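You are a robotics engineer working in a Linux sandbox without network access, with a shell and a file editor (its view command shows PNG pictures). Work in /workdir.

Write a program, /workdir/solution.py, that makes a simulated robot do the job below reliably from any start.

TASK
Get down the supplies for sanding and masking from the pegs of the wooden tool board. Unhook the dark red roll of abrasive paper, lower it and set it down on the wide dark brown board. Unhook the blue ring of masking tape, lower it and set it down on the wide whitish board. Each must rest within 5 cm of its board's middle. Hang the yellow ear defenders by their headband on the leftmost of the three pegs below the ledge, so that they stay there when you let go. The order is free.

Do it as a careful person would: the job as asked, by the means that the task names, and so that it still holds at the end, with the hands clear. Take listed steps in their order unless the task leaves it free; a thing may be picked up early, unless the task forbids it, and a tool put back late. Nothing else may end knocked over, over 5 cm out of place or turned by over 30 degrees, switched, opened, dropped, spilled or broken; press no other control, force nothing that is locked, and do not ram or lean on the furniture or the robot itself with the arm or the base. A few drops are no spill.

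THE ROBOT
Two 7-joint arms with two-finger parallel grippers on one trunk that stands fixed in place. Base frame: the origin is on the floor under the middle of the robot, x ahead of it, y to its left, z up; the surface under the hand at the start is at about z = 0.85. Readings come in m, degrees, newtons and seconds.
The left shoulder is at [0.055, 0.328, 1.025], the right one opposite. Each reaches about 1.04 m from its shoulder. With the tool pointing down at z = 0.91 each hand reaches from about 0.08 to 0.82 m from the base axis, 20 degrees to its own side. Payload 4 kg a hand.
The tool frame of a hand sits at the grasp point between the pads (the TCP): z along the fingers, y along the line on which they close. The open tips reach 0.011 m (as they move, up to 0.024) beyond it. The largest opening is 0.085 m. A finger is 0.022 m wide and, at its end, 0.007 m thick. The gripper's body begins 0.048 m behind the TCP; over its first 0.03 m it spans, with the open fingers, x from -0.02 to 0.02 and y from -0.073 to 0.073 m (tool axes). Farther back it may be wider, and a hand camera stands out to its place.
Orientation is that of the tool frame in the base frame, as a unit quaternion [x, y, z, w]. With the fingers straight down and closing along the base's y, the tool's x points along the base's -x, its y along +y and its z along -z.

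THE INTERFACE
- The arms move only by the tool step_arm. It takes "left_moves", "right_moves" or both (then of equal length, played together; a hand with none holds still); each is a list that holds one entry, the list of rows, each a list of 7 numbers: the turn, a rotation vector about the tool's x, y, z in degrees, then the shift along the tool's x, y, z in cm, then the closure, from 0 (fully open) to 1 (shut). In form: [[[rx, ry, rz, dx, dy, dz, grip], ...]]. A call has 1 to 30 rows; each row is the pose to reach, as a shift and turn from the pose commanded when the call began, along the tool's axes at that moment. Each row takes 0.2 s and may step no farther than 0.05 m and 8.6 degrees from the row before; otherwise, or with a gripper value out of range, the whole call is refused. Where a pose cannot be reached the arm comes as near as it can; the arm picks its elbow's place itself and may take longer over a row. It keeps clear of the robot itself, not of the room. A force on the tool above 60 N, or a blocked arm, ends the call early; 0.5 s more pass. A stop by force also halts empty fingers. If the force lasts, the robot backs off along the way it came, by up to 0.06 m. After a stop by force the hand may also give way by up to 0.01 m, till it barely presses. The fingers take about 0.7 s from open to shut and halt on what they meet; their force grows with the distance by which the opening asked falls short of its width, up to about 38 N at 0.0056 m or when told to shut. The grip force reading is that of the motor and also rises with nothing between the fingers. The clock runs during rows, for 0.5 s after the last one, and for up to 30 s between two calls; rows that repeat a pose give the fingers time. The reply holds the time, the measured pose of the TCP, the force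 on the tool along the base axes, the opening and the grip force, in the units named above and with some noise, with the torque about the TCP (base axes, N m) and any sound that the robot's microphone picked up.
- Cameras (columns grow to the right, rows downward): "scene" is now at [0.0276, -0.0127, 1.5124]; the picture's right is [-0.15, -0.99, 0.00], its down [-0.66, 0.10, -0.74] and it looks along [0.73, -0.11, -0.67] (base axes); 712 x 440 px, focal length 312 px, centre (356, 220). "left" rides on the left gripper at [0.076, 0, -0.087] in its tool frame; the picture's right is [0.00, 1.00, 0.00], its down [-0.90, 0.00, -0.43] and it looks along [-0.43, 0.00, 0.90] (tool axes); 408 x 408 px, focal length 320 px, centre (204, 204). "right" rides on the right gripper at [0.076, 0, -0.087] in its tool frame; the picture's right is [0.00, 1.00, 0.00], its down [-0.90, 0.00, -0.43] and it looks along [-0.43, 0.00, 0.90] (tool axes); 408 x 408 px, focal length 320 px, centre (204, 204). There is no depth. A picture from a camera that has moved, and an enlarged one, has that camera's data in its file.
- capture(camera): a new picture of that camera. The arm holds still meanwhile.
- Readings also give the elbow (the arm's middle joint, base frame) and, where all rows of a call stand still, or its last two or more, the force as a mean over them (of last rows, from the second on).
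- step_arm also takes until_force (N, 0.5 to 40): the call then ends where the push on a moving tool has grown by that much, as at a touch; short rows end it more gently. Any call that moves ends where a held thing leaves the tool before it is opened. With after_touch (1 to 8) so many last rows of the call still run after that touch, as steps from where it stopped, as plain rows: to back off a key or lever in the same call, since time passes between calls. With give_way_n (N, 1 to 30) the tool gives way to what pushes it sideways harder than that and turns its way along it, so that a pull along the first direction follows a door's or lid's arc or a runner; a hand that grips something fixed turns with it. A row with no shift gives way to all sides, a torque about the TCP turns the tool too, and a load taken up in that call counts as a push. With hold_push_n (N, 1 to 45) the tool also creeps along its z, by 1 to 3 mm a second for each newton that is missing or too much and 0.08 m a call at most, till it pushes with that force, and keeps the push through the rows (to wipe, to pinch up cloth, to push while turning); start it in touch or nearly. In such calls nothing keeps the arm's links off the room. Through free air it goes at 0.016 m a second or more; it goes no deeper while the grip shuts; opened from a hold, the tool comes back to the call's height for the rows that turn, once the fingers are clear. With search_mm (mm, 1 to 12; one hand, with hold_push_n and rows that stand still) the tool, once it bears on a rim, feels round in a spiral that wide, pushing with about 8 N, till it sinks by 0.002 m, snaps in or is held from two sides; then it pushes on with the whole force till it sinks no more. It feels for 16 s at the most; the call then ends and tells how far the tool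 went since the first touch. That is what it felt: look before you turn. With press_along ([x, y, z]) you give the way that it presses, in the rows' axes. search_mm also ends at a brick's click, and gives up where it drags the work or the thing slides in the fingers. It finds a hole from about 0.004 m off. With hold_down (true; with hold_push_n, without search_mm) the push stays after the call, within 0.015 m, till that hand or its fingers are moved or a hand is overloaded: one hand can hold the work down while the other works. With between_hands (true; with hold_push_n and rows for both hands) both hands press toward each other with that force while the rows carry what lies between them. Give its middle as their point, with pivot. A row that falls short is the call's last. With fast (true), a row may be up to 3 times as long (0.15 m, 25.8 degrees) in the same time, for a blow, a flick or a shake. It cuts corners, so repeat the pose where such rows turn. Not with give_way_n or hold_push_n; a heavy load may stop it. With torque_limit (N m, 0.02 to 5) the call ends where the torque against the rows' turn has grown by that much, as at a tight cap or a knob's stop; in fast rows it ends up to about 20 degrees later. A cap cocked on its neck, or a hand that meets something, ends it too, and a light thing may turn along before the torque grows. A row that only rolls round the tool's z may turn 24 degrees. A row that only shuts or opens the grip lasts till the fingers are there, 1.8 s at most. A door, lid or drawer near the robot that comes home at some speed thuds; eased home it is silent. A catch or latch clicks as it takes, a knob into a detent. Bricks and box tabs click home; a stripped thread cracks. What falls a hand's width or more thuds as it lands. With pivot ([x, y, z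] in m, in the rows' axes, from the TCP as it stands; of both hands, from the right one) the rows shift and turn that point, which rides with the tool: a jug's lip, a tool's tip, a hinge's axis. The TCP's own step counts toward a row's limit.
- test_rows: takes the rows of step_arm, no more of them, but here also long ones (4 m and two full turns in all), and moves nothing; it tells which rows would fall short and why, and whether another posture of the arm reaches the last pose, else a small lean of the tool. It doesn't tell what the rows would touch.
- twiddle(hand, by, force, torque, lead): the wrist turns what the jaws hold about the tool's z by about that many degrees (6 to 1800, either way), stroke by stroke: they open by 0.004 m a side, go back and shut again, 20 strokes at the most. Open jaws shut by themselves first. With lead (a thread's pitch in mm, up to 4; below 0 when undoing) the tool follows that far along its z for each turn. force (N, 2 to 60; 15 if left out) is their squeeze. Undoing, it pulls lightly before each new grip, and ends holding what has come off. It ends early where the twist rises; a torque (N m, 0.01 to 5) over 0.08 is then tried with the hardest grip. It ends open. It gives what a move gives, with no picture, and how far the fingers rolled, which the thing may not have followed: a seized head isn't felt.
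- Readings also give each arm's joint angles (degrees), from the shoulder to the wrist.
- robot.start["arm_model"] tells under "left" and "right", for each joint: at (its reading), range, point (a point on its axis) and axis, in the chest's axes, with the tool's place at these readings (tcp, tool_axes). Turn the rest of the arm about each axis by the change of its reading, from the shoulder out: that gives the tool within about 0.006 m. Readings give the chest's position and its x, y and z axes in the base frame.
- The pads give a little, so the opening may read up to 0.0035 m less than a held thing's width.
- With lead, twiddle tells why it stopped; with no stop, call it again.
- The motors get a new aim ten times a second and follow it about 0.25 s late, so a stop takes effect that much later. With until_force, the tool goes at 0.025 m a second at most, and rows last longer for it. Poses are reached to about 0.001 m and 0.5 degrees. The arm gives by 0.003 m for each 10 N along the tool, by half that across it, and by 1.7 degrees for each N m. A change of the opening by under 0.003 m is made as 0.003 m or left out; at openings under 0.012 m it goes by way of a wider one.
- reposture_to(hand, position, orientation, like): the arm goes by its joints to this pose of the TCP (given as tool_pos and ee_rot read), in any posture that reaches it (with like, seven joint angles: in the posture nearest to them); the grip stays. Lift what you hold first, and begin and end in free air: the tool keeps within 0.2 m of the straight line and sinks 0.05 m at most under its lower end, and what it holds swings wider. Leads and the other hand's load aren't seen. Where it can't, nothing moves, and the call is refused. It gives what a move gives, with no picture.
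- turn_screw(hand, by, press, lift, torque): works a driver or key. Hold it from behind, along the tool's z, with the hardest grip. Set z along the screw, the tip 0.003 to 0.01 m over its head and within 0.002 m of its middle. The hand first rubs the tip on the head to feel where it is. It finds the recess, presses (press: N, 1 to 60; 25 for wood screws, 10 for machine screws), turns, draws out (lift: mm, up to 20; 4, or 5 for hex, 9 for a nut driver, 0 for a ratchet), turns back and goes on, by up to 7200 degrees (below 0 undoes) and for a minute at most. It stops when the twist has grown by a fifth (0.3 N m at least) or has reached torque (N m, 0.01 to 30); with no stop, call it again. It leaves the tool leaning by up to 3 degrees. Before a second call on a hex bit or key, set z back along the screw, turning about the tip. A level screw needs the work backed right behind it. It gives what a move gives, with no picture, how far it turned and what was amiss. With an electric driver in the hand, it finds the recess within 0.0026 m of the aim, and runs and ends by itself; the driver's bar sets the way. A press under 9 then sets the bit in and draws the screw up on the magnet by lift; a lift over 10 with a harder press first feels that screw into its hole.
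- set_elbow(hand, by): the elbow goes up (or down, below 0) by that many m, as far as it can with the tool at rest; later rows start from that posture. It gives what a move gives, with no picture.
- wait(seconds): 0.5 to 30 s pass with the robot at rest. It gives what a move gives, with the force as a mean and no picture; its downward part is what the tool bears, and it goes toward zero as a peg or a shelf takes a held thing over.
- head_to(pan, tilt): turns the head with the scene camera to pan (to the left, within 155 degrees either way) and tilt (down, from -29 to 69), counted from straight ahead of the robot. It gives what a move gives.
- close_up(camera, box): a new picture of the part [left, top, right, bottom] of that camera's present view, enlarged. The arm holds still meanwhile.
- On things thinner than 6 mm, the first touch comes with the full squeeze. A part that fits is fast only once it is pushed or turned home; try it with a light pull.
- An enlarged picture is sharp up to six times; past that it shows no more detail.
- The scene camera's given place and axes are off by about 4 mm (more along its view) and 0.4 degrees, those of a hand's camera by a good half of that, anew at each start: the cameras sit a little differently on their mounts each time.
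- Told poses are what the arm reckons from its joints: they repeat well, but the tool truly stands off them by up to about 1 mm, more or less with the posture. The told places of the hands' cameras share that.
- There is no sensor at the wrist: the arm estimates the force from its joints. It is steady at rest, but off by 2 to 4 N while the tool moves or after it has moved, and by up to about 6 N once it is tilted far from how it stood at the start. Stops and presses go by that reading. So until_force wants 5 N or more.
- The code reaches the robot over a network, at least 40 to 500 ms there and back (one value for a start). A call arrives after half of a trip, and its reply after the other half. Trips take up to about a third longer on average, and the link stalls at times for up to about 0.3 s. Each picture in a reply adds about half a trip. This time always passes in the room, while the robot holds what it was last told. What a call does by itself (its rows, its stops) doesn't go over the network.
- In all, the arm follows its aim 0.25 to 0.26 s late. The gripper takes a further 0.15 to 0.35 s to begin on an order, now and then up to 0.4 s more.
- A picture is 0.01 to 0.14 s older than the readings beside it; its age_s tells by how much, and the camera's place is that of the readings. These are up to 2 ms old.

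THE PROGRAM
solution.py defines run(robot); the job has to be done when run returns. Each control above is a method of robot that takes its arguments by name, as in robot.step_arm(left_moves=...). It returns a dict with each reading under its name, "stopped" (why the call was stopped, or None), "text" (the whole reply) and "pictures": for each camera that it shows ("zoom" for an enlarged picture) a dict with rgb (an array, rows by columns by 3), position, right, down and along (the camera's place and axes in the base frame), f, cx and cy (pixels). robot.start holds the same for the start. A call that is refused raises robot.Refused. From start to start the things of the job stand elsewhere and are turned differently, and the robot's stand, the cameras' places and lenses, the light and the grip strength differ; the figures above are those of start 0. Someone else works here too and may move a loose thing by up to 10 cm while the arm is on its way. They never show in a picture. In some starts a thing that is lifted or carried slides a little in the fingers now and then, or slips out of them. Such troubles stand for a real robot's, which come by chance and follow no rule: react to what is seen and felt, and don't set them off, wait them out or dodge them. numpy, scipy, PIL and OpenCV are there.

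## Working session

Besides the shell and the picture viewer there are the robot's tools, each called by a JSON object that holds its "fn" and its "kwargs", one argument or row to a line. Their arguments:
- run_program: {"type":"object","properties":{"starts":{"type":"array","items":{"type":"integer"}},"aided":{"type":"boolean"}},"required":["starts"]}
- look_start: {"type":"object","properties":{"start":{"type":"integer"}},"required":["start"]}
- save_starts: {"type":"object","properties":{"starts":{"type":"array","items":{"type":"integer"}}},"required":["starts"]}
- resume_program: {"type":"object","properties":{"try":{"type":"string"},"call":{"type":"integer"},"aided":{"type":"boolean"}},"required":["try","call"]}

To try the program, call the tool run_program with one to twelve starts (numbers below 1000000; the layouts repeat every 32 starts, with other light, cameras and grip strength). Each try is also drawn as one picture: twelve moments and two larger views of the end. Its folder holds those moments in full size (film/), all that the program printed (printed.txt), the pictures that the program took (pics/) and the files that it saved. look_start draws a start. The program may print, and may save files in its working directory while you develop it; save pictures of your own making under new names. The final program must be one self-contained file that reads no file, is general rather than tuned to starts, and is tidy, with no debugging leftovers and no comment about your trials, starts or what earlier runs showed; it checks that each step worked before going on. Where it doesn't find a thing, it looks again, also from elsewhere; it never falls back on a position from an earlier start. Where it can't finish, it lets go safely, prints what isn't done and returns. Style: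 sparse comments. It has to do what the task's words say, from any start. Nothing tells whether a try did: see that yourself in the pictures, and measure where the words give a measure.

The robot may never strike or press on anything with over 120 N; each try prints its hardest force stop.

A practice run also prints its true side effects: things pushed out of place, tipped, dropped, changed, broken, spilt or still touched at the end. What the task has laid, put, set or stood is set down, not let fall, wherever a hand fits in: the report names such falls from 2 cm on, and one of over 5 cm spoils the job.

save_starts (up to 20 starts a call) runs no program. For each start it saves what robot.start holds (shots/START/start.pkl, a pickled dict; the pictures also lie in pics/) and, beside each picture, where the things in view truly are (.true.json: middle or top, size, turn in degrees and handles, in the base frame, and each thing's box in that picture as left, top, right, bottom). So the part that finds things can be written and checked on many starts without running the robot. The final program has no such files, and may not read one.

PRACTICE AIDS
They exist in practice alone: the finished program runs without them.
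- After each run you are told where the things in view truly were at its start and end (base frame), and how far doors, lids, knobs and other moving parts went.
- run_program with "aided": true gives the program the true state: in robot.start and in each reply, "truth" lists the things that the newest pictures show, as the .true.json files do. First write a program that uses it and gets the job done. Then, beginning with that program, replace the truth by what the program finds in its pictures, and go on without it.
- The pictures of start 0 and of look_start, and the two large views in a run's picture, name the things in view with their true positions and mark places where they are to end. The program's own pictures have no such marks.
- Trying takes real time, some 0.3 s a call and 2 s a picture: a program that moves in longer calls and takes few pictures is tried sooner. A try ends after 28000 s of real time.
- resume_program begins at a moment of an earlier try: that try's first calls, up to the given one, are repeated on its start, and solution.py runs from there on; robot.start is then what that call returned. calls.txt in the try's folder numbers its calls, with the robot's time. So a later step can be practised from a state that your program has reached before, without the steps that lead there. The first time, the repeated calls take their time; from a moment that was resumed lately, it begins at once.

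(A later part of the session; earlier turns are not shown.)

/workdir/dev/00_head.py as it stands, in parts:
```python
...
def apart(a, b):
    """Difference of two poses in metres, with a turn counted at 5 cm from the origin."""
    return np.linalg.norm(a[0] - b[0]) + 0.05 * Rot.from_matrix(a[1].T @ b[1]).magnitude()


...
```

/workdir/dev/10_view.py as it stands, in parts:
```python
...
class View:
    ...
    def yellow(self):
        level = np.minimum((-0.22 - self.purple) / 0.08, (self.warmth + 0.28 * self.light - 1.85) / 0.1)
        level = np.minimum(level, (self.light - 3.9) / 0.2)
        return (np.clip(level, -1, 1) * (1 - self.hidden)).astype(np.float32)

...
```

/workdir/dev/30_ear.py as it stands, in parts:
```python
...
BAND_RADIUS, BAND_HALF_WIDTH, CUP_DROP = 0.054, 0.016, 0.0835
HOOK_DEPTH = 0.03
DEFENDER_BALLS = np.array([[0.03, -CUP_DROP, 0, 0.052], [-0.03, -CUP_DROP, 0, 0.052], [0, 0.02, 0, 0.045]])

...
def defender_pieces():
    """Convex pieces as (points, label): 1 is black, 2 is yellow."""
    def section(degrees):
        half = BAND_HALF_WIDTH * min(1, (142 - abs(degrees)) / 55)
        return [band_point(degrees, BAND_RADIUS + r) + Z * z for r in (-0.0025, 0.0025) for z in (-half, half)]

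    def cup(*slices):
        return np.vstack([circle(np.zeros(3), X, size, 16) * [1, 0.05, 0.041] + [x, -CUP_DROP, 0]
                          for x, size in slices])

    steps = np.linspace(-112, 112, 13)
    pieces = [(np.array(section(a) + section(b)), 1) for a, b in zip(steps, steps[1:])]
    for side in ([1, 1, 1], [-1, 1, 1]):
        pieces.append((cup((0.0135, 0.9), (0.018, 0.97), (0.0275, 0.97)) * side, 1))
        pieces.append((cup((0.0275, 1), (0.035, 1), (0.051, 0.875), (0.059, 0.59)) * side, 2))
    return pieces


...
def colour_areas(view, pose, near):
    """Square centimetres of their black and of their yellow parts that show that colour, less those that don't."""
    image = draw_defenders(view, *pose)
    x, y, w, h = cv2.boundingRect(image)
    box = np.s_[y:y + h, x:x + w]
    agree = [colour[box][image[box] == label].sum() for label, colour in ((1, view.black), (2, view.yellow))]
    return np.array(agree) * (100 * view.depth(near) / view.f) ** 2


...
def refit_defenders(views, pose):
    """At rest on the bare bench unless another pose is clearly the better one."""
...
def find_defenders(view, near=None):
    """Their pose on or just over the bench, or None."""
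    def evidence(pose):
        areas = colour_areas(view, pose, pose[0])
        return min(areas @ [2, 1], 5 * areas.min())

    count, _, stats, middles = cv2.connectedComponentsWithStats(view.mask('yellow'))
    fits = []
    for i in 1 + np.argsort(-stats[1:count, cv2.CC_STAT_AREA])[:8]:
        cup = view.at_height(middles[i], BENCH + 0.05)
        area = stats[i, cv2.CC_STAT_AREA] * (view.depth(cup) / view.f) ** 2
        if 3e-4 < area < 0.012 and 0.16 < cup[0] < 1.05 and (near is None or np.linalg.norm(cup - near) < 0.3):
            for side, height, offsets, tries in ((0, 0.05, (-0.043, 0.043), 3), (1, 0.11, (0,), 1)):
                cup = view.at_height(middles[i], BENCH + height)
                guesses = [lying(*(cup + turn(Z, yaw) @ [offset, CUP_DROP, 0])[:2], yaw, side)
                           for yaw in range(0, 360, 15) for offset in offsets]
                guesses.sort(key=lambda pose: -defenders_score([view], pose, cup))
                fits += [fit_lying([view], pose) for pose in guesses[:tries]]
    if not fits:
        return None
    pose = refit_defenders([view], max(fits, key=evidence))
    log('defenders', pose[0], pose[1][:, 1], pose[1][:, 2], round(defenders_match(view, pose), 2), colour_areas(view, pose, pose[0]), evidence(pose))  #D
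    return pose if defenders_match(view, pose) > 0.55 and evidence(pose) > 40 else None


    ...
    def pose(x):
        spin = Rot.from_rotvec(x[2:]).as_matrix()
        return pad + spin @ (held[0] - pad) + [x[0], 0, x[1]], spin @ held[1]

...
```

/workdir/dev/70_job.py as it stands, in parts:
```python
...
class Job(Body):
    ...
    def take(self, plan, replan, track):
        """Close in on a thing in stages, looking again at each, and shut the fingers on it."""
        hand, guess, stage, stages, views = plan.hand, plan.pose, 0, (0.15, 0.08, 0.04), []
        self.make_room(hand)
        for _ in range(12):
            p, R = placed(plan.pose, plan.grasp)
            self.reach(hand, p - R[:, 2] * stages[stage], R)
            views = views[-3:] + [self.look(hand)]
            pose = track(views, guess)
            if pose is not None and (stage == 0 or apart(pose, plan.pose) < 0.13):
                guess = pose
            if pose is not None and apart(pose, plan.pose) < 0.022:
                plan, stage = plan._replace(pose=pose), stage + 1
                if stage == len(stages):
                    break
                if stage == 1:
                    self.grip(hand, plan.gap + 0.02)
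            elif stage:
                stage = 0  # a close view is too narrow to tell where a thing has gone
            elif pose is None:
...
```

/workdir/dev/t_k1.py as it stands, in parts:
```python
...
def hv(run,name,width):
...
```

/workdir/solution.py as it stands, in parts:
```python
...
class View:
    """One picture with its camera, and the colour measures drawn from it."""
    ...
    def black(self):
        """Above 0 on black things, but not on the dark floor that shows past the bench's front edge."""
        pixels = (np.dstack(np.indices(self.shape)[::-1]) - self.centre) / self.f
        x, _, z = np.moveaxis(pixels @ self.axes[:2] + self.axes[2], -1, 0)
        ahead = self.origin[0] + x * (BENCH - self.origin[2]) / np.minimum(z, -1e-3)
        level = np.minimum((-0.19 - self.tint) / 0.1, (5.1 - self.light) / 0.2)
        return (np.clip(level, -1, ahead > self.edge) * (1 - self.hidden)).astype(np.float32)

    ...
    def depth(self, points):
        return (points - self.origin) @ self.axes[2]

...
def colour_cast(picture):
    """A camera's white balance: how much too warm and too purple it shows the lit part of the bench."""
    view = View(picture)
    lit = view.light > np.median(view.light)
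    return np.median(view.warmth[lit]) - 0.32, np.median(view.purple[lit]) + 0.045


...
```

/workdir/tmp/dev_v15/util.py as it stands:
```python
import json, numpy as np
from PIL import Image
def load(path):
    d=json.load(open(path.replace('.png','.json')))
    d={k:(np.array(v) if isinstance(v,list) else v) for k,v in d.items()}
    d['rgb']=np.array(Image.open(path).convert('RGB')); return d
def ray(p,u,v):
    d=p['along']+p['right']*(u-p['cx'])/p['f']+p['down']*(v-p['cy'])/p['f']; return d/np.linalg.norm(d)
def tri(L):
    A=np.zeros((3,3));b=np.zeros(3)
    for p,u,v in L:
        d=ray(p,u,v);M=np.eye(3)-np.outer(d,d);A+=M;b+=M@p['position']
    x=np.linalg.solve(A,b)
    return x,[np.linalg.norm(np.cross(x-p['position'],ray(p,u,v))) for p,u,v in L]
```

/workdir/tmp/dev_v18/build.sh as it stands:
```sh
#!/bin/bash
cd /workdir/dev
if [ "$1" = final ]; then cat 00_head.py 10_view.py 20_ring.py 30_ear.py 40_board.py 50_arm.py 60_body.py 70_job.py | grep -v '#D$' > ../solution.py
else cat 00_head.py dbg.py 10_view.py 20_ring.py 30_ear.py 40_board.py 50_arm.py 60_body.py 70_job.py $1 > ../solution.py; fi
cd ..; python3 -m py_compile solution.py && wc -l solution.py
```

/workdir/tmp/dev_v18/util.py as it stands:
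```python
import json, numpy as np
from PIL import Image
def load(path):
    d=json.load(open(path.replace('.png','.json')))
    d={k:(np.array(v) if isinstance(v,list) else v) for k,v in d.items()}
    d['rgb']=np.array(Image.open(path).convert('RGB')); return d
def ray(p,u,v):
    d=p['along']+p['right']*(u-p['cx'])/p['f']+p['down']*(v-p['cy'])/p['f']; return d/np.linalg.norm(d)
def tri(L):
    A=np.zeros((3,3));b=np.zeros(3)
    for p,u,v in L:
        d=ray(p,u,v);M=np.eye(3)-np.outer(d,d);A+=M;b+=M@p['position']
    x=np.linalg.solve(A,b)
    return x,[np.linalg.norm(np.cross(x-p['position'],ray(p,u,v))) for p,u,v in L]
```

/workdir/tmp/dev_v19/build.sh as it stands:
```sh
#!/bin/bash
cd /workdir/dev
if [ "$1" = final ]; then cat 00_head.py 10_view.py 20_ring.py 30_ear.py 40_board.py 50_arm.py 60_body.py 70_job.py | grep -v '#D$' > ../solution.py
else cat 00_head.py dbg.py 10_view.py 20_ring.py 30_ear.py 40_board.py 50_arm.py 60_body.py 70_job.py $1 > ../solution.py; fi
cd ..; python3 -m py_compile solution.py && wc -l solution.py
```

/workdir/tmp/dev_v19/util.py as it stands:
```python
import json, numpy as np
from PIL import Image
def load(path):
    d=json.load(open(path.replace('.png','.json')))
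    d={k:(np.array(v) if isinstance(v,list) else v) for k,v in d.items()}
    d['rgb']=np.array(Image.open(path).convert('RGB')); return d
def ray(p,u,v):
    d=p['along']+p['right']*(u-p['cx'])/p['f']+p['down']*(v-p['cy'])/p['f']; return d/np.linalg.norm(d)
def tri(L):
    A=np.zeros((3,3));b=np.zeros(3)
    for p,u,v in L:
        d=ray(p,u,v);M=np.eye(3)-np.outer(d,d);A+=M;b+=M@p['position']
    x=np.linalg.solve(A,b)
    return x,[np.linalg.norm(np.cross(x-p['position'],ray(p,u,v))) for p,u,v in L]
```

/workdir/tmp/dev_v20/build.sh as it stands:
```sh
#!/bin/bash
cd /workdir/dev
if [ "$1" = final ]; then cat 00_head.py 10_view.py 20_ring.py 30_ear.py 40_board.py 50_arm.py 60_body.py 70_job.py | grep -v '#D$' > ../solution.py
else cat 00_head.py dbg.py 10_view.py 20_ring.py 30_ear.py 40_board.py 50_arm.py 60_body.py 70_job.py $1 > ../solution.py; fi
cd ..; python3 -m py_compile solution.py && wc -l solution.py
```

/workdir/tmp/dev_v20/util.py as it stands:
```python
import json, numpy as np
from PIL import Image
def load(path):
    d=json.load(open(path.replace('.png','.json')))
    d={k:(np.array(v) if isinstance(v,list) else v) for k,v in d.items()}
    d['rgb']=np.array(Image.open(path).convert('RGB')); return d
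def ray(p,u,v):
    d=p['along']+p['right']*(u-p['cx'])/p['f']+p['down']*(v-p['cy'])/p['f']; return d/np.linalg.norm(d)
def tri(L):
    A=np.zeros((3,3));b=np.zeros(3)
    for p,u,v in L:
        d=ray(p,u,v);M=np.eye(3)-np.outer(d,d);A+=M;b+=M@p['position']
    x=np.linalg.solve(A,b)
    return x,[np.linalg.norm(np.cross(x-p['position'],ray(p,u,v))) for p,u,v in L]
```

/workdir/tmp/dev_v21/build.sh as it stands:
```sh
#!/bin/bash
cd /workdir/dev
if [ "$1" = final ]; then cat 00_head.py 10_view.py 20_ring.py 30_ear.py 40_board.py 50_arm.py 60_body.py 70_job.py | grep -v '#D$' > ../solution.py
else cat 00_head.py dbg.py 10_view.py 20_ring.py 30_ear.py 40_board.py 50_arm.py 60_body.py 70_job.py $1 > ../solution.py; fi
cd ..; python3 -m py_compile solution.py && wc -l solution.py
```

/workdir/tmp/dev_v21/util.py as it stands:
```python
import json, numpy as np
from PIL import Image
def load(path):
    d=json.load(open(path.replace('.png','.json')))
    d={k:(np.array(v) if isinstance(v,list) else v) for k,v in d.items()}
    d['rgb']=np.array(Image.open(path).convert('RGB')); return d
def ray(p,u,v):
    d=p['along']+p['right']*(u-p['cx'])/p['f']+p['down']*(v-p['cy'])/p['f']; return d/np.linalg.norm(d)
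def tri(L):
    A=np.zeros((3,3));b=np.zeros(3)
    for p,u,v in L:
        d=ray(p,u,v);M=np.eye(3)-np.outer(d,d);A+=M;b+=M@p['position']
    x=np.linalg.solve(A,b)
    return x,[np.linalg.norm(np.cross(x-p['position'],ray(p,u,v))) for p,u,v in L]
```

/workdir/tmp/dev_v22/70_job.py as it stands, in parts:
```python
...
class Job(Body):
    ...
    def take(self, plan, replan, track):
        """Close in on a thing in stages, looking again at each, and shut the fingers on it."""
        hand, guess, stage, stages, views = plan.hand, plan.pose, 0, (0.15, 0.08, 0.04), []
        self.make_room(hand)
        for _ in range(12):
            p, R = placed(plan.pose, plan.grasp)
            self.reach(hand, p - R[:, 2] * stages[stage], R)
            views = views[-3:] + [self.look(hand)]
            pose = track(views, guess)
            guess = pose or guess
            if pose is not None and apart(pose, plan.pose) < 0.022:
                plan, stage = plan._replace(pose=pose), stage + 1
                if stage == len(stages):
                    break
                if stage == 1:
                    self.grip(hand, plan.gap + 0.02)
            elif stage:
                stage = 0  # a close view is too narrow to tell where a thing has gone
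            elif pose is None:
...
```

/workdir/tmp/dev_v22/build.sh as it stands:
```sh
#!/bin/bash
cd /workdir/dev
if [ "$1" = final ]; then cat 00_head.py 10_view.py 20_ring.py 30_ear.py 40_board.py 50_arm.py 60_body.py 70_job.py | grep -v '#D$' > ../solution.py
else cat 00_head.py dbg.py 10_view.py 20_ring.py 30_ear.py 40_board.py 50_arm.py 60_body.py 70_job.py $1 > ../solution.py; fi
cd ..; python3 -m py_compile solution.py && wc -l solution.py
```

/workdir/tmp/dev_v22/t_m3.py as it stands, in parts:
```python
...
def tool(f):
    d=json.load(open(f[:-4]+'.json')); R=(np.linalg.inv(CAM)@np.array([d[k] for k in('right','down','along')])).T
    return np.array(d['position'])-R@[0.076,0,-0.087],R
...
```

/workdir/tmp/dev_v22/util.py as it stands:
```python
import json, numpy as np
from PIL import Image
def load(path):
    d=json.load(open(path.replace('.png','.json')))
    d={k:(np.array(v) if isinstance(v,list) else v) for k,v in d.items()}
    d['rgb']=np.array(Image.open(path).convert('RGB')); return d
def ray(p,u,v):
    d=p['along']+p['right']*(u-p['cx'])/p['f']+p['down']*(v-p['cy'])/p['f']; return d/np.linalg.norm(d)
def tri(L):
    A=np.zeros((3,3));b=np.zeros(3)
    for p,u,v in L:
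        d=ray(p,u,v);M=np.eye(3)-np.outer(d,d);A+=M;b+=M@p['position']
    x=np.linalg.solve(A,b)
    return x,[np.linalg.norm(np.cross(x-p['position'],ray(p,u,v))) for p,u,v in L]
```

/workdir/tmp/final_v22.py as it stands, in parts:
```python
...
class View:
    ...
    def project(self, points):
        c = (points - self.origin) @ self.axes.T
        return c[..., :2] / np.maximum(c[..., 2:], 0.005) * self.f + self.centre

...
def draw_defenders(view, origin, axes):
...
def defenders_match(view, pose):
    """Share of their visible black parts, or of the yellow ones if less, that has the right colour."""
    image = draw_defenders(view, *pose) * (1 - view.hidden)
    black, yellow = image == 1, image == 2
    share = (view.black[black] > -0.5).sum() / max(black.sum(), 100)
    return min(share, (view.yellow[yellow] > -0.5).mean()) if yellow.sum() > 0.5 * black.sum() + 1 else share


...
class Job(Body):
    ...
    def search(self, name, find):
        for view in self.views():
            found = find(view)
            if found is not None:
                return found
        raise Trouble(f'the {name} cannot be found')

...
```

```bash
cd /workdir && grep -H TRIAL runs/036_*/log.txt | sed 's/runs.036_//; s/.log.txt//; s/np.float64//g; s/[()]//g'
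```

```text
start54:TRIAL 0 0.055 [0.009, 'P', 0.005, 0.003, 0.003] ok
start54:TRIAL 1 0.069 [0.034, 0.011, 'P', 0.01, 0.006, 0.005] ok
start54:TRIAL 2 0.057 [0.011, 'P', 0.008, 0.006, 0.006] ok
start54:TRIAL 3 0.076 [None, 0.314, 'P', 0.004, 'P', 0.012, 0.013, 0.013] ok
start54:TRIAL 4 0.057 [0.008, 'P', 0.009, 0.009, 0.009] ok
start54:TRIAL 5 0.044 [0.01, 0.009, 'P', 0.009, 0.009, 0.009] ok
start54:TRIAL 6 0.081 [0.314, 'P', 0.003, 'P', 0.011, 0.011, 0.011] ok
start54:TRIAL 7 0.043 [0.018, 0.017, 'P', 0.008, 0.009, 0.009] ok
start56:TRIAL 0 0.083 [0.002, 'P', 0.002, 0.002, 0.002] ok
start56:TRIAL 1 0.074 [0.319, 0.002, 'P', 0.002, 0.002, 0.002] ok
start56:TRIAL 2 0.07 [0.002, 'P', 0.002, 0.002, 0.002] ok
start56:TRIAL 3 0.058 [0.01, 0.002, 'P', 0.002, 0.002, 0.001] ok
start56:TRIAL 4 0.082 [0.002, 'P', 0.002, 0.002, 0.002] ok
start56:TRIAL 5 0.069 [0.001, 0.002, 'P', 0.002, 0.002, 0.001] ok
start56:TRIAL 6 0.052 [0.002, 'P', 0.002, 0.002, 0.002] ok
start56:TRIAL 7 0.097 [0.314, 0.002, 'P', 0.002, 0.002, 0.002] ok
start57:TRIAL 0 0.086 [0.312, 'P', 0.32, 0.006, 0.325, 0.004, 0.326, 0.003, 0.327, 0.011, 0.327, 0.005, 0.327] it does not keep still
start57:TRIAL 1 0.094 [0.082, 0.098, 'P', 0.099, 0.099, 0.099] ok
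start57:TRIAL 2 0.097 [0.002, 'P', 0.003, 0.003, 0.003] ok
start57:TRIAL 3 0.097 [None, 0.318, 'P'] it is out of reach
start57:TRIAL 4 0.06 [0.321, 'P'] it is out of reach
start57:TRIAL 5 0.073 [0.002, 0.002, 'P', 0.003, 0.003, 0.003] ok
start57:TRIAL 6 0.075 [0.322, 'P'] it is out of reach
start57:TRIAL 7 0.046 [0.002, 0.002, 'P', 0.003, 0.003, 0.003] ok
start59:TRIAL 0 0.098 [0.006, 'P', 0.006, 0.006, 0.006] ok
start59:TRIAL 1 0.057 [None, 0.009, 'P', 0.009, 0.008, 0.007] ok
start59:TRIAL 2 0.079 [0.007, 'P', 0.007, 0.006, 0.006] ok
start59:TRIAL 3 0.054 [0.005, 0.006, 'P', 0.006, 0.006, 0.006] ok
start59:TRIAL 4 0.04 [0.006, 'P', 0.006, 0.006, 0.006] ok
start59:TRIAL 5 0.041 [None, 0.006, 'P', 0.007, 0.006, 0.006] ok
start59:TRIAL 6 0.079 [0.324, 'P', 0.007, 'P', 0.009, 0.009, 0.009] ok
start59:TRIAL 7 0.052 [0.008, 0.008, 'P', 0.007, 0.008, 0.007] ok
start61:TRIAL 0 0.058 [0.006, 'P', 0.005, 0.291, 0.066, 'P', 0.064, 0.062, 0.062] ok
start61:TRIAL 1 0.089 [0.006, 0.005, 'P', 0.007, 0.008, 0.01] ok
start61:TRIAL 2 0.043 [0.011, 'P', 0.011, 0.011, 0.011] ok
start61:TRIAL 3 0.075 [None, 0.011, 'P', 0.011, 0.011, 0.011] ok
start61:TRIAL 4 0.061 [0.009, 'P', 0.01, 0.01, 0.01] ok
start61:TRIAL 5 0.086 [None, 0.313, 'P', 0.005, 'P', 0.012, 0.012, 0.012] ok
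start61:TRIAL 6 0.051 [0.005, 'P', 0.009, 0.01, 0.009] ok
start61:TRIAL 7 0.079 [0.318, 0.323, 'P', 0.005, 'P', 0.012, 0.012, 0.011] ok
start62:TRIAL 0 0.052 [0.003, 'P', 0.005, 0.005, 0.005] ok
start62:TRIAL 1 0.05 [0.32, 0.004, 'P', 0.004, 0.004, 0.004] ok
start62:TRIAL 2 0.065 [0.003, 'P', 0.003, 0.004, 0.003] ok
start62:TRIAL 3 0.075 [0.318, 0.324, 'P', 0.006, 'P', 0.004, 0.003, 0.003] ok
start62:TRIAL 4 0.052 [0.004, 'P', 0.004, 0.004, 0.004] ok
start62:TRIAL 5 0.071 [0.003, 0.003, 'P', 0.003, 0.003, 0.003] ok
start62:TRIAL 6 0.075 [0.004, 'P', 0.004, 0.004, 0.005] ok
start62:TRIAL 7 0.054 [None, 0.143, 'P', 0.005, 'P', 0.004, 0.004, 0.004] ok
```

```bash
cd /workdir && grep -n "label\|draw_defenders\|colour_areas\|== 1\|== 2" dev/30_ear.py dev/70_job.py | grep -v '#D$'; cat > dev/t_k5.py <<'E'
exec(open('/workdir/dev/t_k1.py').read().split("if __name__")[0])
from multiprocessing import Pool
VERB=False
def narrow(f):
    im=np.array(Image.open(f).convert('L')); return max(im[y,x] for x,y in ((150,300),(140,320),(258,300),(268,320)))<85
def job(a):
    global EDGE
    run,name,true,EDGE=a
    v=hv(run,name,.03 if narrow(f'{run}/pics/{name}.png') else .085)
    r=find_defenders(v,true[0])
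    return run[-2:],name,round(v.tool[0][2],2),None if r is None else round(apart(r,true),3),np.round(colour_areas(v,true,true[0])),None if r is None else np.round(colour_areas(v,r,r[0]))
if __name__=='__main__':
    J=[]
    for run in sorted(glob.glob('runs/036_*')):
        EDGE=0.24 if run.endswith('59') else 0.19
        names=[os.path.basename(f)[:-4] for f in sorted(glob.glob(run+'/pics/*.png'))]
        names=[n for n in names if not n.startswith('000') and 'zoom' not in n]
        sc=[n for n in names if 'scene' in n]; P={n:find_defenders(hv(run,n,0)) for n in sc}
        for a,b in zip(sc,sc[1:]):
            if apart(P[a],P[b])<0.02: J+=[(run,n,P[a],EDGE) for n in names if a<n<b]
    cv2.setNumThreads(1)
    R=Pool(os.cpu_count()).map(job,J)
    pickle.dump(R,open('tmp/k5.pkl','wb'))
    for lo,hi in ((1.0,2),(.94,1.0),(0,.94)):
        S=[r for r in R if lo<r[2]<=hi]
        print(lo,len(S),'right',sum(r[3] is not None and r[3]<.025 for r in S),'none',sum(r[3] is None for r in S),'wrong',sum(r[3] is not None and r[3]>=.025 for r in S))
    for r in R:
        if r[3] is not None and r[3]>=.025 or r[3] is None and r[2]>1: print(*r)
E
nproc; time OMP_NUM_THREADS=1 timeout 560 python3 dev/t_k5.py
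```

```text
dev/30_ear.py:14:    """Convex pieces as (points, label): 1 is black, 2 is yellow."""
dev/30_ear.py:77:def draw_defenders(view, origin, axes):
dev/30_ear.py:79:    placed = [(origin + points @ axes.T, label) for points, label in DEFENDERS]
dev/30_ear.py:80:    for points, label in sorted(placed, key=lambda piece: -np.linalg.norm(piece[0].mean(0) - view.origin)):
dev/30_ear.py:82:            view.paint(image, points, label)
dev/30_ear.py:86:def colour_areas(view, pose, near):
dev/30_ear.py:88:    image = draw_defenders(view, *pose)
dev/30_ear.py:91:    agree = [colour[box][image[box] == label].sum() for label, colour in ((1, view.black), (2, view.yellow))]
dev/30_ear.py:96:    return np.mean([colour_areas(view, pose, near) @ [2, 1] for view in views])
dev/30_ear.py:101:    image = draw_defenders(view, *pose) * (1 - view.hidden)
dev/30_ear.py:102:    black, yellow = image == 1, image == 2
dev/30_ear.py:144:        areas = colour_areas(view, pose, pose[0])
dev/30_ear.py:173:        if len(views) == 1:
dev/70_job.py:81:        if len(tips) == 2 and not self.bare_peg(view, right - step) and self.bare_peg(view, left + step):
dev/70_job.py:148:                if stage == 1:
dev/70_job.py:409:            return self.choose(self.band_options(pose), hands, view, np.minimum(draw_defenders(view, *pose), 1))
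2
1.0 104 right 77 none 3 wrong 24
0.94 58 right 8 none 10 wrong 40
0 36 right 0 none 36 wrong 0
54 018_left 0.96 0.32 [29.  5.] [34. 12.]
54 032_left 1.03 0.321 [15. -0.] [28. 14.]
54 044_left 0.96 0.319 [30.  5.] [35. 12.]
54 064_left 0.96 0.319 [31.  5.] [35. 13.]
54 078_left 1.03 0.313 [-10.  12.] [13. 29.]
54 083_left 1.03 0.313 [-12.  12.] [12. 29.]
54 092_left 0.96 0.32 [16. -0.] [38. 12.]
54 106_left 1.03 0.326 [13. 18.] [37. 49.]
54 110_left 0.96 0.319 [13.  0.] [35. 11.]
54 132_right 0.96 0.32 [17.  4.] [33. 13.]
54 145_left 1.03 0.316 [-10.  11.] [12. 30.]
54 150_left 1.03 0.324 [12. 14.] [41. 44.]
54 154_left 0.96 0.32 [16. -0.] [37. 12.]
56 019_right 0.96 0.314 [27.  7.] [29. 16.]
56 036_right 0.96 0.319 [33. 33.] [30. 71.]
56 045_right 0.96 0.313 [27.  7.] [28. 14.]
56 064_right 0.96 0.314 [28.  8.] [29. 16.]
56 082_right 1.03 0.319 [31. 25.] [27. 39.]
56 088_right 0.96 0.315 [28.  7.] [29. 15.]
56 099_right 1.03 0.313 [22. 18.] [16. 29.]
56 105_right 0.96 0.314 [28.  7.] [29. 15.]
56 128_right 0.96 0.314 [28.  7.] [29. 16.]
56 144_right 0.96 0.314 [27.  7.] [29. 15.]
57 011_right 1.03 0.312 [12. 14.] [ 9. 25.]
57 075_right 1.03 None [30.  4.] None
57 078_right 1.03 0.321 [31. 32.] [34. 54.]
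57 081_right 0.96 0.318 [24.  7.] [30. 14.]
57 093_right 1.03 0.318 [12. 15.] [12. 27.]
57 099_right 1.03 0.319 [11. 15.] [12. 28.]
57 105_right 1.03 0.321 [33. 21.] [33. 39.]
57 117_right 1.03 0.324 [29. 31.] [36. 57.]
57 120_right 0.96 0.318 [24.  7.] [30. 14.]
57 132_right 1.03 0.322 [47. 36.] [48. 58.]
59 011_left 1.03 None [11.  6.] None
59 018_left 0.96 0.322 [11.  6.] [27. 14.]
59 031_left 1.03 0.327 [15. 23.] [29. 46.]
59 043_left 0.96 0.319 [12.  7.] [25. 16.]
59 063_left 0.96 0.321 [12.  6.] [27. 14.]
59 079_left 0.96 0.329 [32.  9.] [44. 21.]
59 087_left 0.96 0.322 [11.  6.] [25. 14.]
59 105_left 0.96 0.321 [10.  6.] [25. 14.]
59 116_left 1.03 0.324 [16. 23.] [26. 39.]
59 122_left 1.03 0.323 [18. 23.] [27. 39.]
59 127_left 0.96 0.321 [12.  6.] [25. 14.]
59 138_left 1.03 None [3. 6.] None
59 147_left 0.96 0.324 [12.  6.] [28. 14.]
61 053_right 0.96 0.314 [-7. -0.] [32. 15.]
61 073_right 0.96 0.315 [-7. -1.] [32. 13.]
61 097_right 0.96 0.315 [-8. -1.] [33. 14.]
61 115_right 0.96 0.314 [-6. -1.] [33. 15.]
61 127_right 1.03 0.311 [-1.  9.] [17. 30.]
61 133_right 1.03 0.313 [-1.  9.] [16. 34.]
61 142_right 0.96 0.315 [-8. -1.] [32. 14.]
61 159_right 0.96 0.315 [-7. -0.] [32. 15.]
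62 018_right 0.96 0.319 [23.  8.] [33. 15.]
62 032_right 1.03 0.321 [33. 34.] [28. 59.]
62 035_right 0.96 0.321 [14. 26.] [16. 52.]
62 044_right 0.96 0.319 [21.  7.] [32. 14.]
62 064_right 0.96 0.315 [27.  8.] [34. 13.]
62 076_right 1.03 0.324 [35. 29.] [35. 43.]
62 080_right 0.96 0.318 [17. 15.] [23. 29.]
62 082_right 1.03 0.325 [35. 28.] [34. 40.]
62 091_right 0.96 0.316 [27.  8.] [34. 14.]
62 109_right 0.96 0.319 [20.  7.] [31. 13.]
62 131_right 0.96 0.313 [26.  8.] [34. 13.]
62 142_right 1.03 0.317 [25.  7.] [26. 11.]
62 148_right 0.96 0.318 [22.  7.] [33. 14.]
real	2m13.750s
user	3m18.015s
sys	0m1.208s
```

```bash
cd /workdir && python3 - <<'E'
def sub(f,a,b):
    s=open(f).read(); assert s.count(a)==1,(f,a,s.count(a)); open(f,'w').write(s.replace(a,b))
f='dev/30_ear.py'
sub(f,'"""Convex pieces as (points, label): 1 is black, 2 is yellow."""','"""Convex pieces as (points, label)."""')
sub(f,"HOOK_DEPTH = 0.03\n","BAND, CUSHION, SHELL = 1, 2, 3\nHOOK_DEPTH = 0.03\n")
sub(f,"section(a) + section(b)), 1)","section(a) + section(b)), BAND)")
sub(f,"(0.0275, 0.97)) * side, 1))","(0.0275, 0.97)) * side, CUSHION))")
sub(f,"(0.059, 0.59)) * side, 2))","(0.059, 0.59)) * side, SHELL))")
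sub(f,'"""Square centimetres of their black and of their yellow parts that show that colour, less those that don\'t."""','"""Square centimetres of band, cushions and shells that show their colour, less those that don\'t."""')
sub(f,"    agree = [colour[box][image[box] == label].sum() for label, colour in ((1, view.black), (2, view.yellow))]\n",
"    agree = [colour[box][image[box] == label].sum()\n             for label, colour in ((BAND, view.black), (CUSHION, view.black), (SHELL, view.yellow))]\n")
sub(f,"colour_areas(view, pose, near) @ [2, 1]","colour_areas(view, pose, near) @ [2, 2, 1]")
sub(f,"    black, yellow = image == 1, image == 2\n","    black, yellow = (image == BAND) | (image == CUSHION), image == SHELL\n")
sub(f,'''        areas = colour_areas(view, pose, pose[0])
        return min(areas @ [2, 1], 5 * areas.min())
''','''        band, cushions, shells = colour_areas(view, pose, pose[0] - pose[1][:, 1] * CUP_DROP)
        return min(2 * (band + cushions) + shells, 5 * (band + cushions), 5 * shells, 8 * band)
''')
sub('dev/70_job.py',"            if pose is not None and (stage == 0 or apart(pose, plan.pose) < 0.13):\n                guess = pose\n","            guess = pose or guess\n")
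E
sed -i 's/np.round(colour_areas(v,true,true\[0\]))/np.round(colour_areas(v,true,true[0]-true[1][:,1]*CUP_DROP))/; s/np.round(colour_areas(v,r,r\[0\]))/np.round(colour_areas(v,r,r[0]-r[1][:,1]*CUP_DROP))/' dev/t_k5.py
time OMP_NUM_THREADS=1 timeout 560 python3 dev/t_k5.py; python3 -c "
import pickle,numpy as np
R=pickle.load(open('tmp/k5.pkl','rb'))
A=np.array([r[5] for r in R if r[3] is not None and r[3]<.025 and r[2]>1]); print(np.percentile(A,[0,5,50,100],axis=0))"
```

```text
1.0 104 right 96 none 8 wrong 0
0.94 58 right 5 none 53 wrong 0
0 36 right 0 none 36 wrong 0
54 032_left 1.03 None [ 9.  8. -0.] None
56 099_right 1.03 None [17. 10. 21.] None
57 011_right 1.03 None [10.  5. 17.] None
57 014_right 1.03 None [ 5. 26. 44.] None
57 075_right 1.03 None [19. 15.  4.] None
59 138_left 1.03 None [ 4. -0.  7.] None
62 085_right 1.07 None [ 1. 30. 44.] None
62 142_right 1.03 None [11. 20.  8.] None
[[ 6.    0.    9.  ]
 [ 8.75  9.   20.  ]
 [18.   29.   40.  ]
 [26.   41.   50.  ]]
real	2m11.935s
user	3m16.391s
sys	0m1.172s
```

```bash
cd /workdir && dev/build.sh final && cp solution.py tmp/new23.py && cat > dev/t_k6.py <<'E'
import sys,glob,os,json,pickle,re; sys.path[:0]=['tmp','dev']
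import numpy as np, cv2
import final_v22 as A, new23 as B
from util import load
from multiprocessing import Pool
cv2.setNumThreads(1)
def job(f):
    pic=load(f); cast=A.colour_cast(load(os.path.dirname(f)+'/000_scene.png')); out=[]
    for M in (A,B):
        v=M.View(pic,cast) if M is A else M.View(pic,cast,0.19)
        out.append(M.find_defenders(v))
    areas=None if out[1] is None else np.round(B.colour_areas(v,out[1],out[1][0]-out[1][1][:,1]*B.CUP_DROP))
    return f,out,areas
if __name__=='__main__':
    F=[]
    for run in sorted(glob.glob('runs/0[123]*_start*')):
        sc=sorted(glob.glob(run+'/pics/*_scene.png'))
        if not os.path.exists(run+'/pics/000_scene.png') or run.startswith('runs/036'): continue
        if len(sc)>5: F+=sc[4:-1]
        elif run[5:8] in ('034','033','028') : F+=sc[3:4]
    print(len(F),flush=True)
    R=Pool(2).map(job,F); pickle.dump(R,open('tmp/k6.pkl','wb'))
    n=0
    for f,(a,b),ar in R:
        if (a is None)!=(b is None) or a is not None and A.apart(a,b)>0.02: print(f,None if a is None else np.round(a[0],3),None if b is None else np.round(b[0],3),ar)
        else: n+=a is not None
    print('agree',n); print(np.percentile([r[2] for r in R if r[2] is not None],[0,2,10,50,100],axis=0))
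E
OMP_NUM_THREADS=1 python3 dev/t_k6.py
```

```text
1410 solution.py
150
runs/015_start10/pics/124_scene.png [0.554 0.202 0.893] None None
runs/018_start38/pics/152_scene.png [ 0.493 -0.136  0.876] [ 0.347 -0.058  0.876] [14. 29. 56.]
runs/018_start38/pics/172_scene.png [ 0.492 -0.135  0.876] [ 0.347 -0.058  0.876] [14. 29. 55.]
runs/018_start38/pics/192_scene.png [ 0.493 -0.136  0.876] [ 0.348 -0.058  0.876] [14. 29. 56.]
runs/018_start38/pics/211_scene.png [ 0.493 -0.136  0.876] [ 0.347 -0.058  0.876] [14. 29. 55.]
runs/020_start37/pics/173_scene.png [ 0.198 -0.156  0.876] None None
runs/033_start194/pics/080_scene.png [0.309 0.113 0.876] None None
runs/033_start197/pics/080_scene.png [ 0.35  -0.13   0.876] None None
runs/034_start22/pics/084_scene.png [0.321 0.013 0.876] None None
runs/034_start31/pics/078_scene.png [ 0.394 -0.084  0.876] None None
agree 114
[[ 6.    7.   19.  ]
 [ 7.34 15.   47.68]
 [11.7  17.   53.  ]
 [20.5  32.   62.  ]
 [56.   45.   78.  ]]
```

```bash
cd /workdir && cat > dev/t_k7.py <<'E'
import sys,glob,os,json,pickle,re; sys.path[:0]=['tmp','dev']
import numpy as np, cv2
import final_v22 as A, new23 as B
from util import load, Image
R=pickle.load(open('tmp/k6.pkl','rb')); ims=[]
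for f,(a,b),ar in R:
    if ((a is None)!=(b is None) or a is not None and A.apart(a,b)>0.02) and not re.search('38/pics/(172|192|211)',f):
        v=B.View(load(f),A.colour_cast(load(os.path.dirname(f)+'/000_scene.png')),0.19); p=b or a
        print(f,np.round(B.colour_areas(v,p,p[0]-p[1][:,1]*B.CUP_DROP)),B.defenders_match(v,p))
        im=v.rgb.copy(); img=B.draw_defenders(v,*p); o=im.copy(); o[v.black>0]=(0,255,0)
        cv2.drawContours(o,cv2.findContours((img==1).astype('u1'),cv2.RETR_LIST,cv2.CHAIN_APPROX_NONE)[0],-1,(255,0,0),1)
        u=np.round(v.project(p[0]-p[1][:,1]*.04)).astype(int); P=lambda x: np.pad(x,((80,80),(80,80),(0,0)))[u[1]+10:u[1]+150,u[0]+10:u[0]+150]
        ims.append(cv2.resize(np.vstack([P(im),P(o)]),None,fx=1.7,fy=1.7))
Image.fromarray(np.hstack(ims)).save('tmp/k1.png')
E
python3 dev/t_k7.py
```

```text
runs/015_start10/pics/124_scene.png [ 6. 37. 63.] 0.8404411764705882
runs/018_start38/pics/152_scene.png [14. 29. 56.] 0.8721590909090909
runs/020_start37/pics/173_scene.png [ 2. 19. 45.] 0.8694690265486725
runs/033_start194/pics/080_scene.png [ 4. 29. 52.] 0.7991211550533585
runs/033_start197/pics/080_scene.png [-2. 29. 56.] 0.7543978349120433
runs/034_start22/pics/084_scene.png [-1. 25. 55.] 0.7670025188916877
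runs/034_start31/pics/078_scene.png [-4. 15. 32.] 0.715311004784689
```

View /workdir/tmp/k1.png

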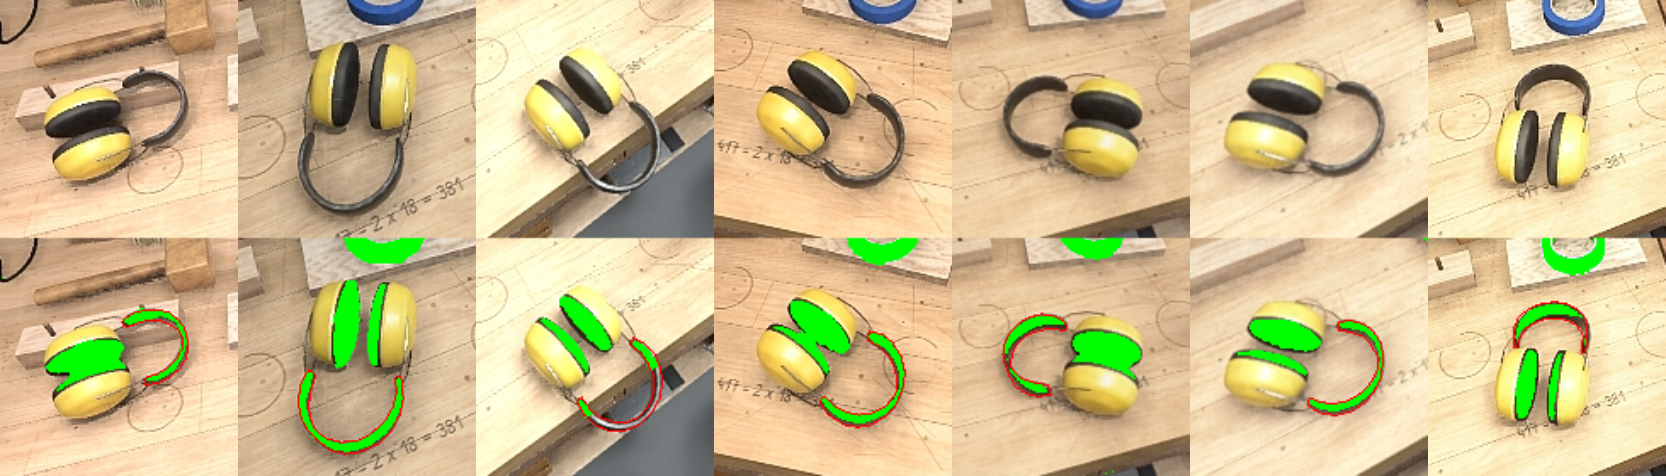

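```bash
cd /workdir && python3 - <<'E'
def sub(f,a,b):
    s=open(f).read(); assert s.count(a)==1,(f,a,s.count(a)); open(f,'w').write(s.replace(a,b))
f='dev/30_ear.py'
sub(f,'''        band, cushions, shells = colour_areas(view, pose, pose[0] - pose[1][:, 1] * CUP_DROP)
        return min(2 * (band + cushions) + shells, 5 * (band + cushions), 5 * shells, 8 * band)
''','''        band, cushions, shells = colour_areas(view, pose, pose[0] - pose[1][:, 1] * CUP_DROP)
        return min(2 * (band + cushions) + shells, 5 * (band + cushions), 5 * shells)

    def band_shows(pose):
        pixels = (view.black[draw_defenders(view, *pose) == BAND] > 0).sum()
        return pixels * (view.depth(pose[0]) / view.f) ** 2 > 3e-4
''')
sub(f,"    if not fits:\n        return None\n    pose = refit_defenders([view], max(fits, key=evidence))\n",
"    fits = list(filter(band_shows, fits))  # the cups alone look the same from both ends\n    if not fits:\n        return None\n    pose = refit_defenders([view], max(fits, key=evidence))\n")
E
dev/build.sh final && cp solution.py tmp/new23.py && OMP_NUM_THREADS=1 python3 dev/t_k6.py
```

```text
1415 solution.py
150
runs/018_start38/pics/152_scene.png [ 0.493 -0.136  0.876] [ 0.347 -0.058  0.876] [14. 29. 56.]
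runs/018_start38/pics/172_scene.png [ 0.492 -0.135  0.876] [ 0.347 -0.058  0.876] [14. 29. 55.]
runs/018_start38/pics/192_scene.png [ 0.493 -0.136  0.876] [ 0.347 -0.058  0.876] [13. 29. 56.]
runs/018_start38/pics/211_scene.png [ 0.493 -0.136  0.876] [ 0.347 -0.058  0.876] [14. 29. 55.]
agree 120
[[-4.    7.   19.  ]
 [ 0.38 15.   45.46]
 [ 9.3  17.   52.  ]
 [19.   32.   61.  ]
 [56.   45.   78.  ]]
```

```bash
cd /workdir && OMP_NUM_THREADS=1 timeout 560 python3 dev/t_k5.py
```

```text
1.0 104 right 98 none 6 wrong 0
0.94 58 right 5 none 53 wrong 0
0 36 right 0 none 36 wrong 0
54 032_left 1.03 None [ 9.  8. -0.] None
56 099_right 1.03 None [17. 10. 21.] None
57 011_right 1.03 None [10.  5. 17.] None
57 075_right 1.03 None [19. 14.  4.] None
59 138_left 1.03 None [ 4. -0.  7.] None
62 142_right 1.03 None [11. 20.  8.] None
```

```bash
cd /workdir && dev/build.sh exp8.py
```

```text
1482 solution.py
```

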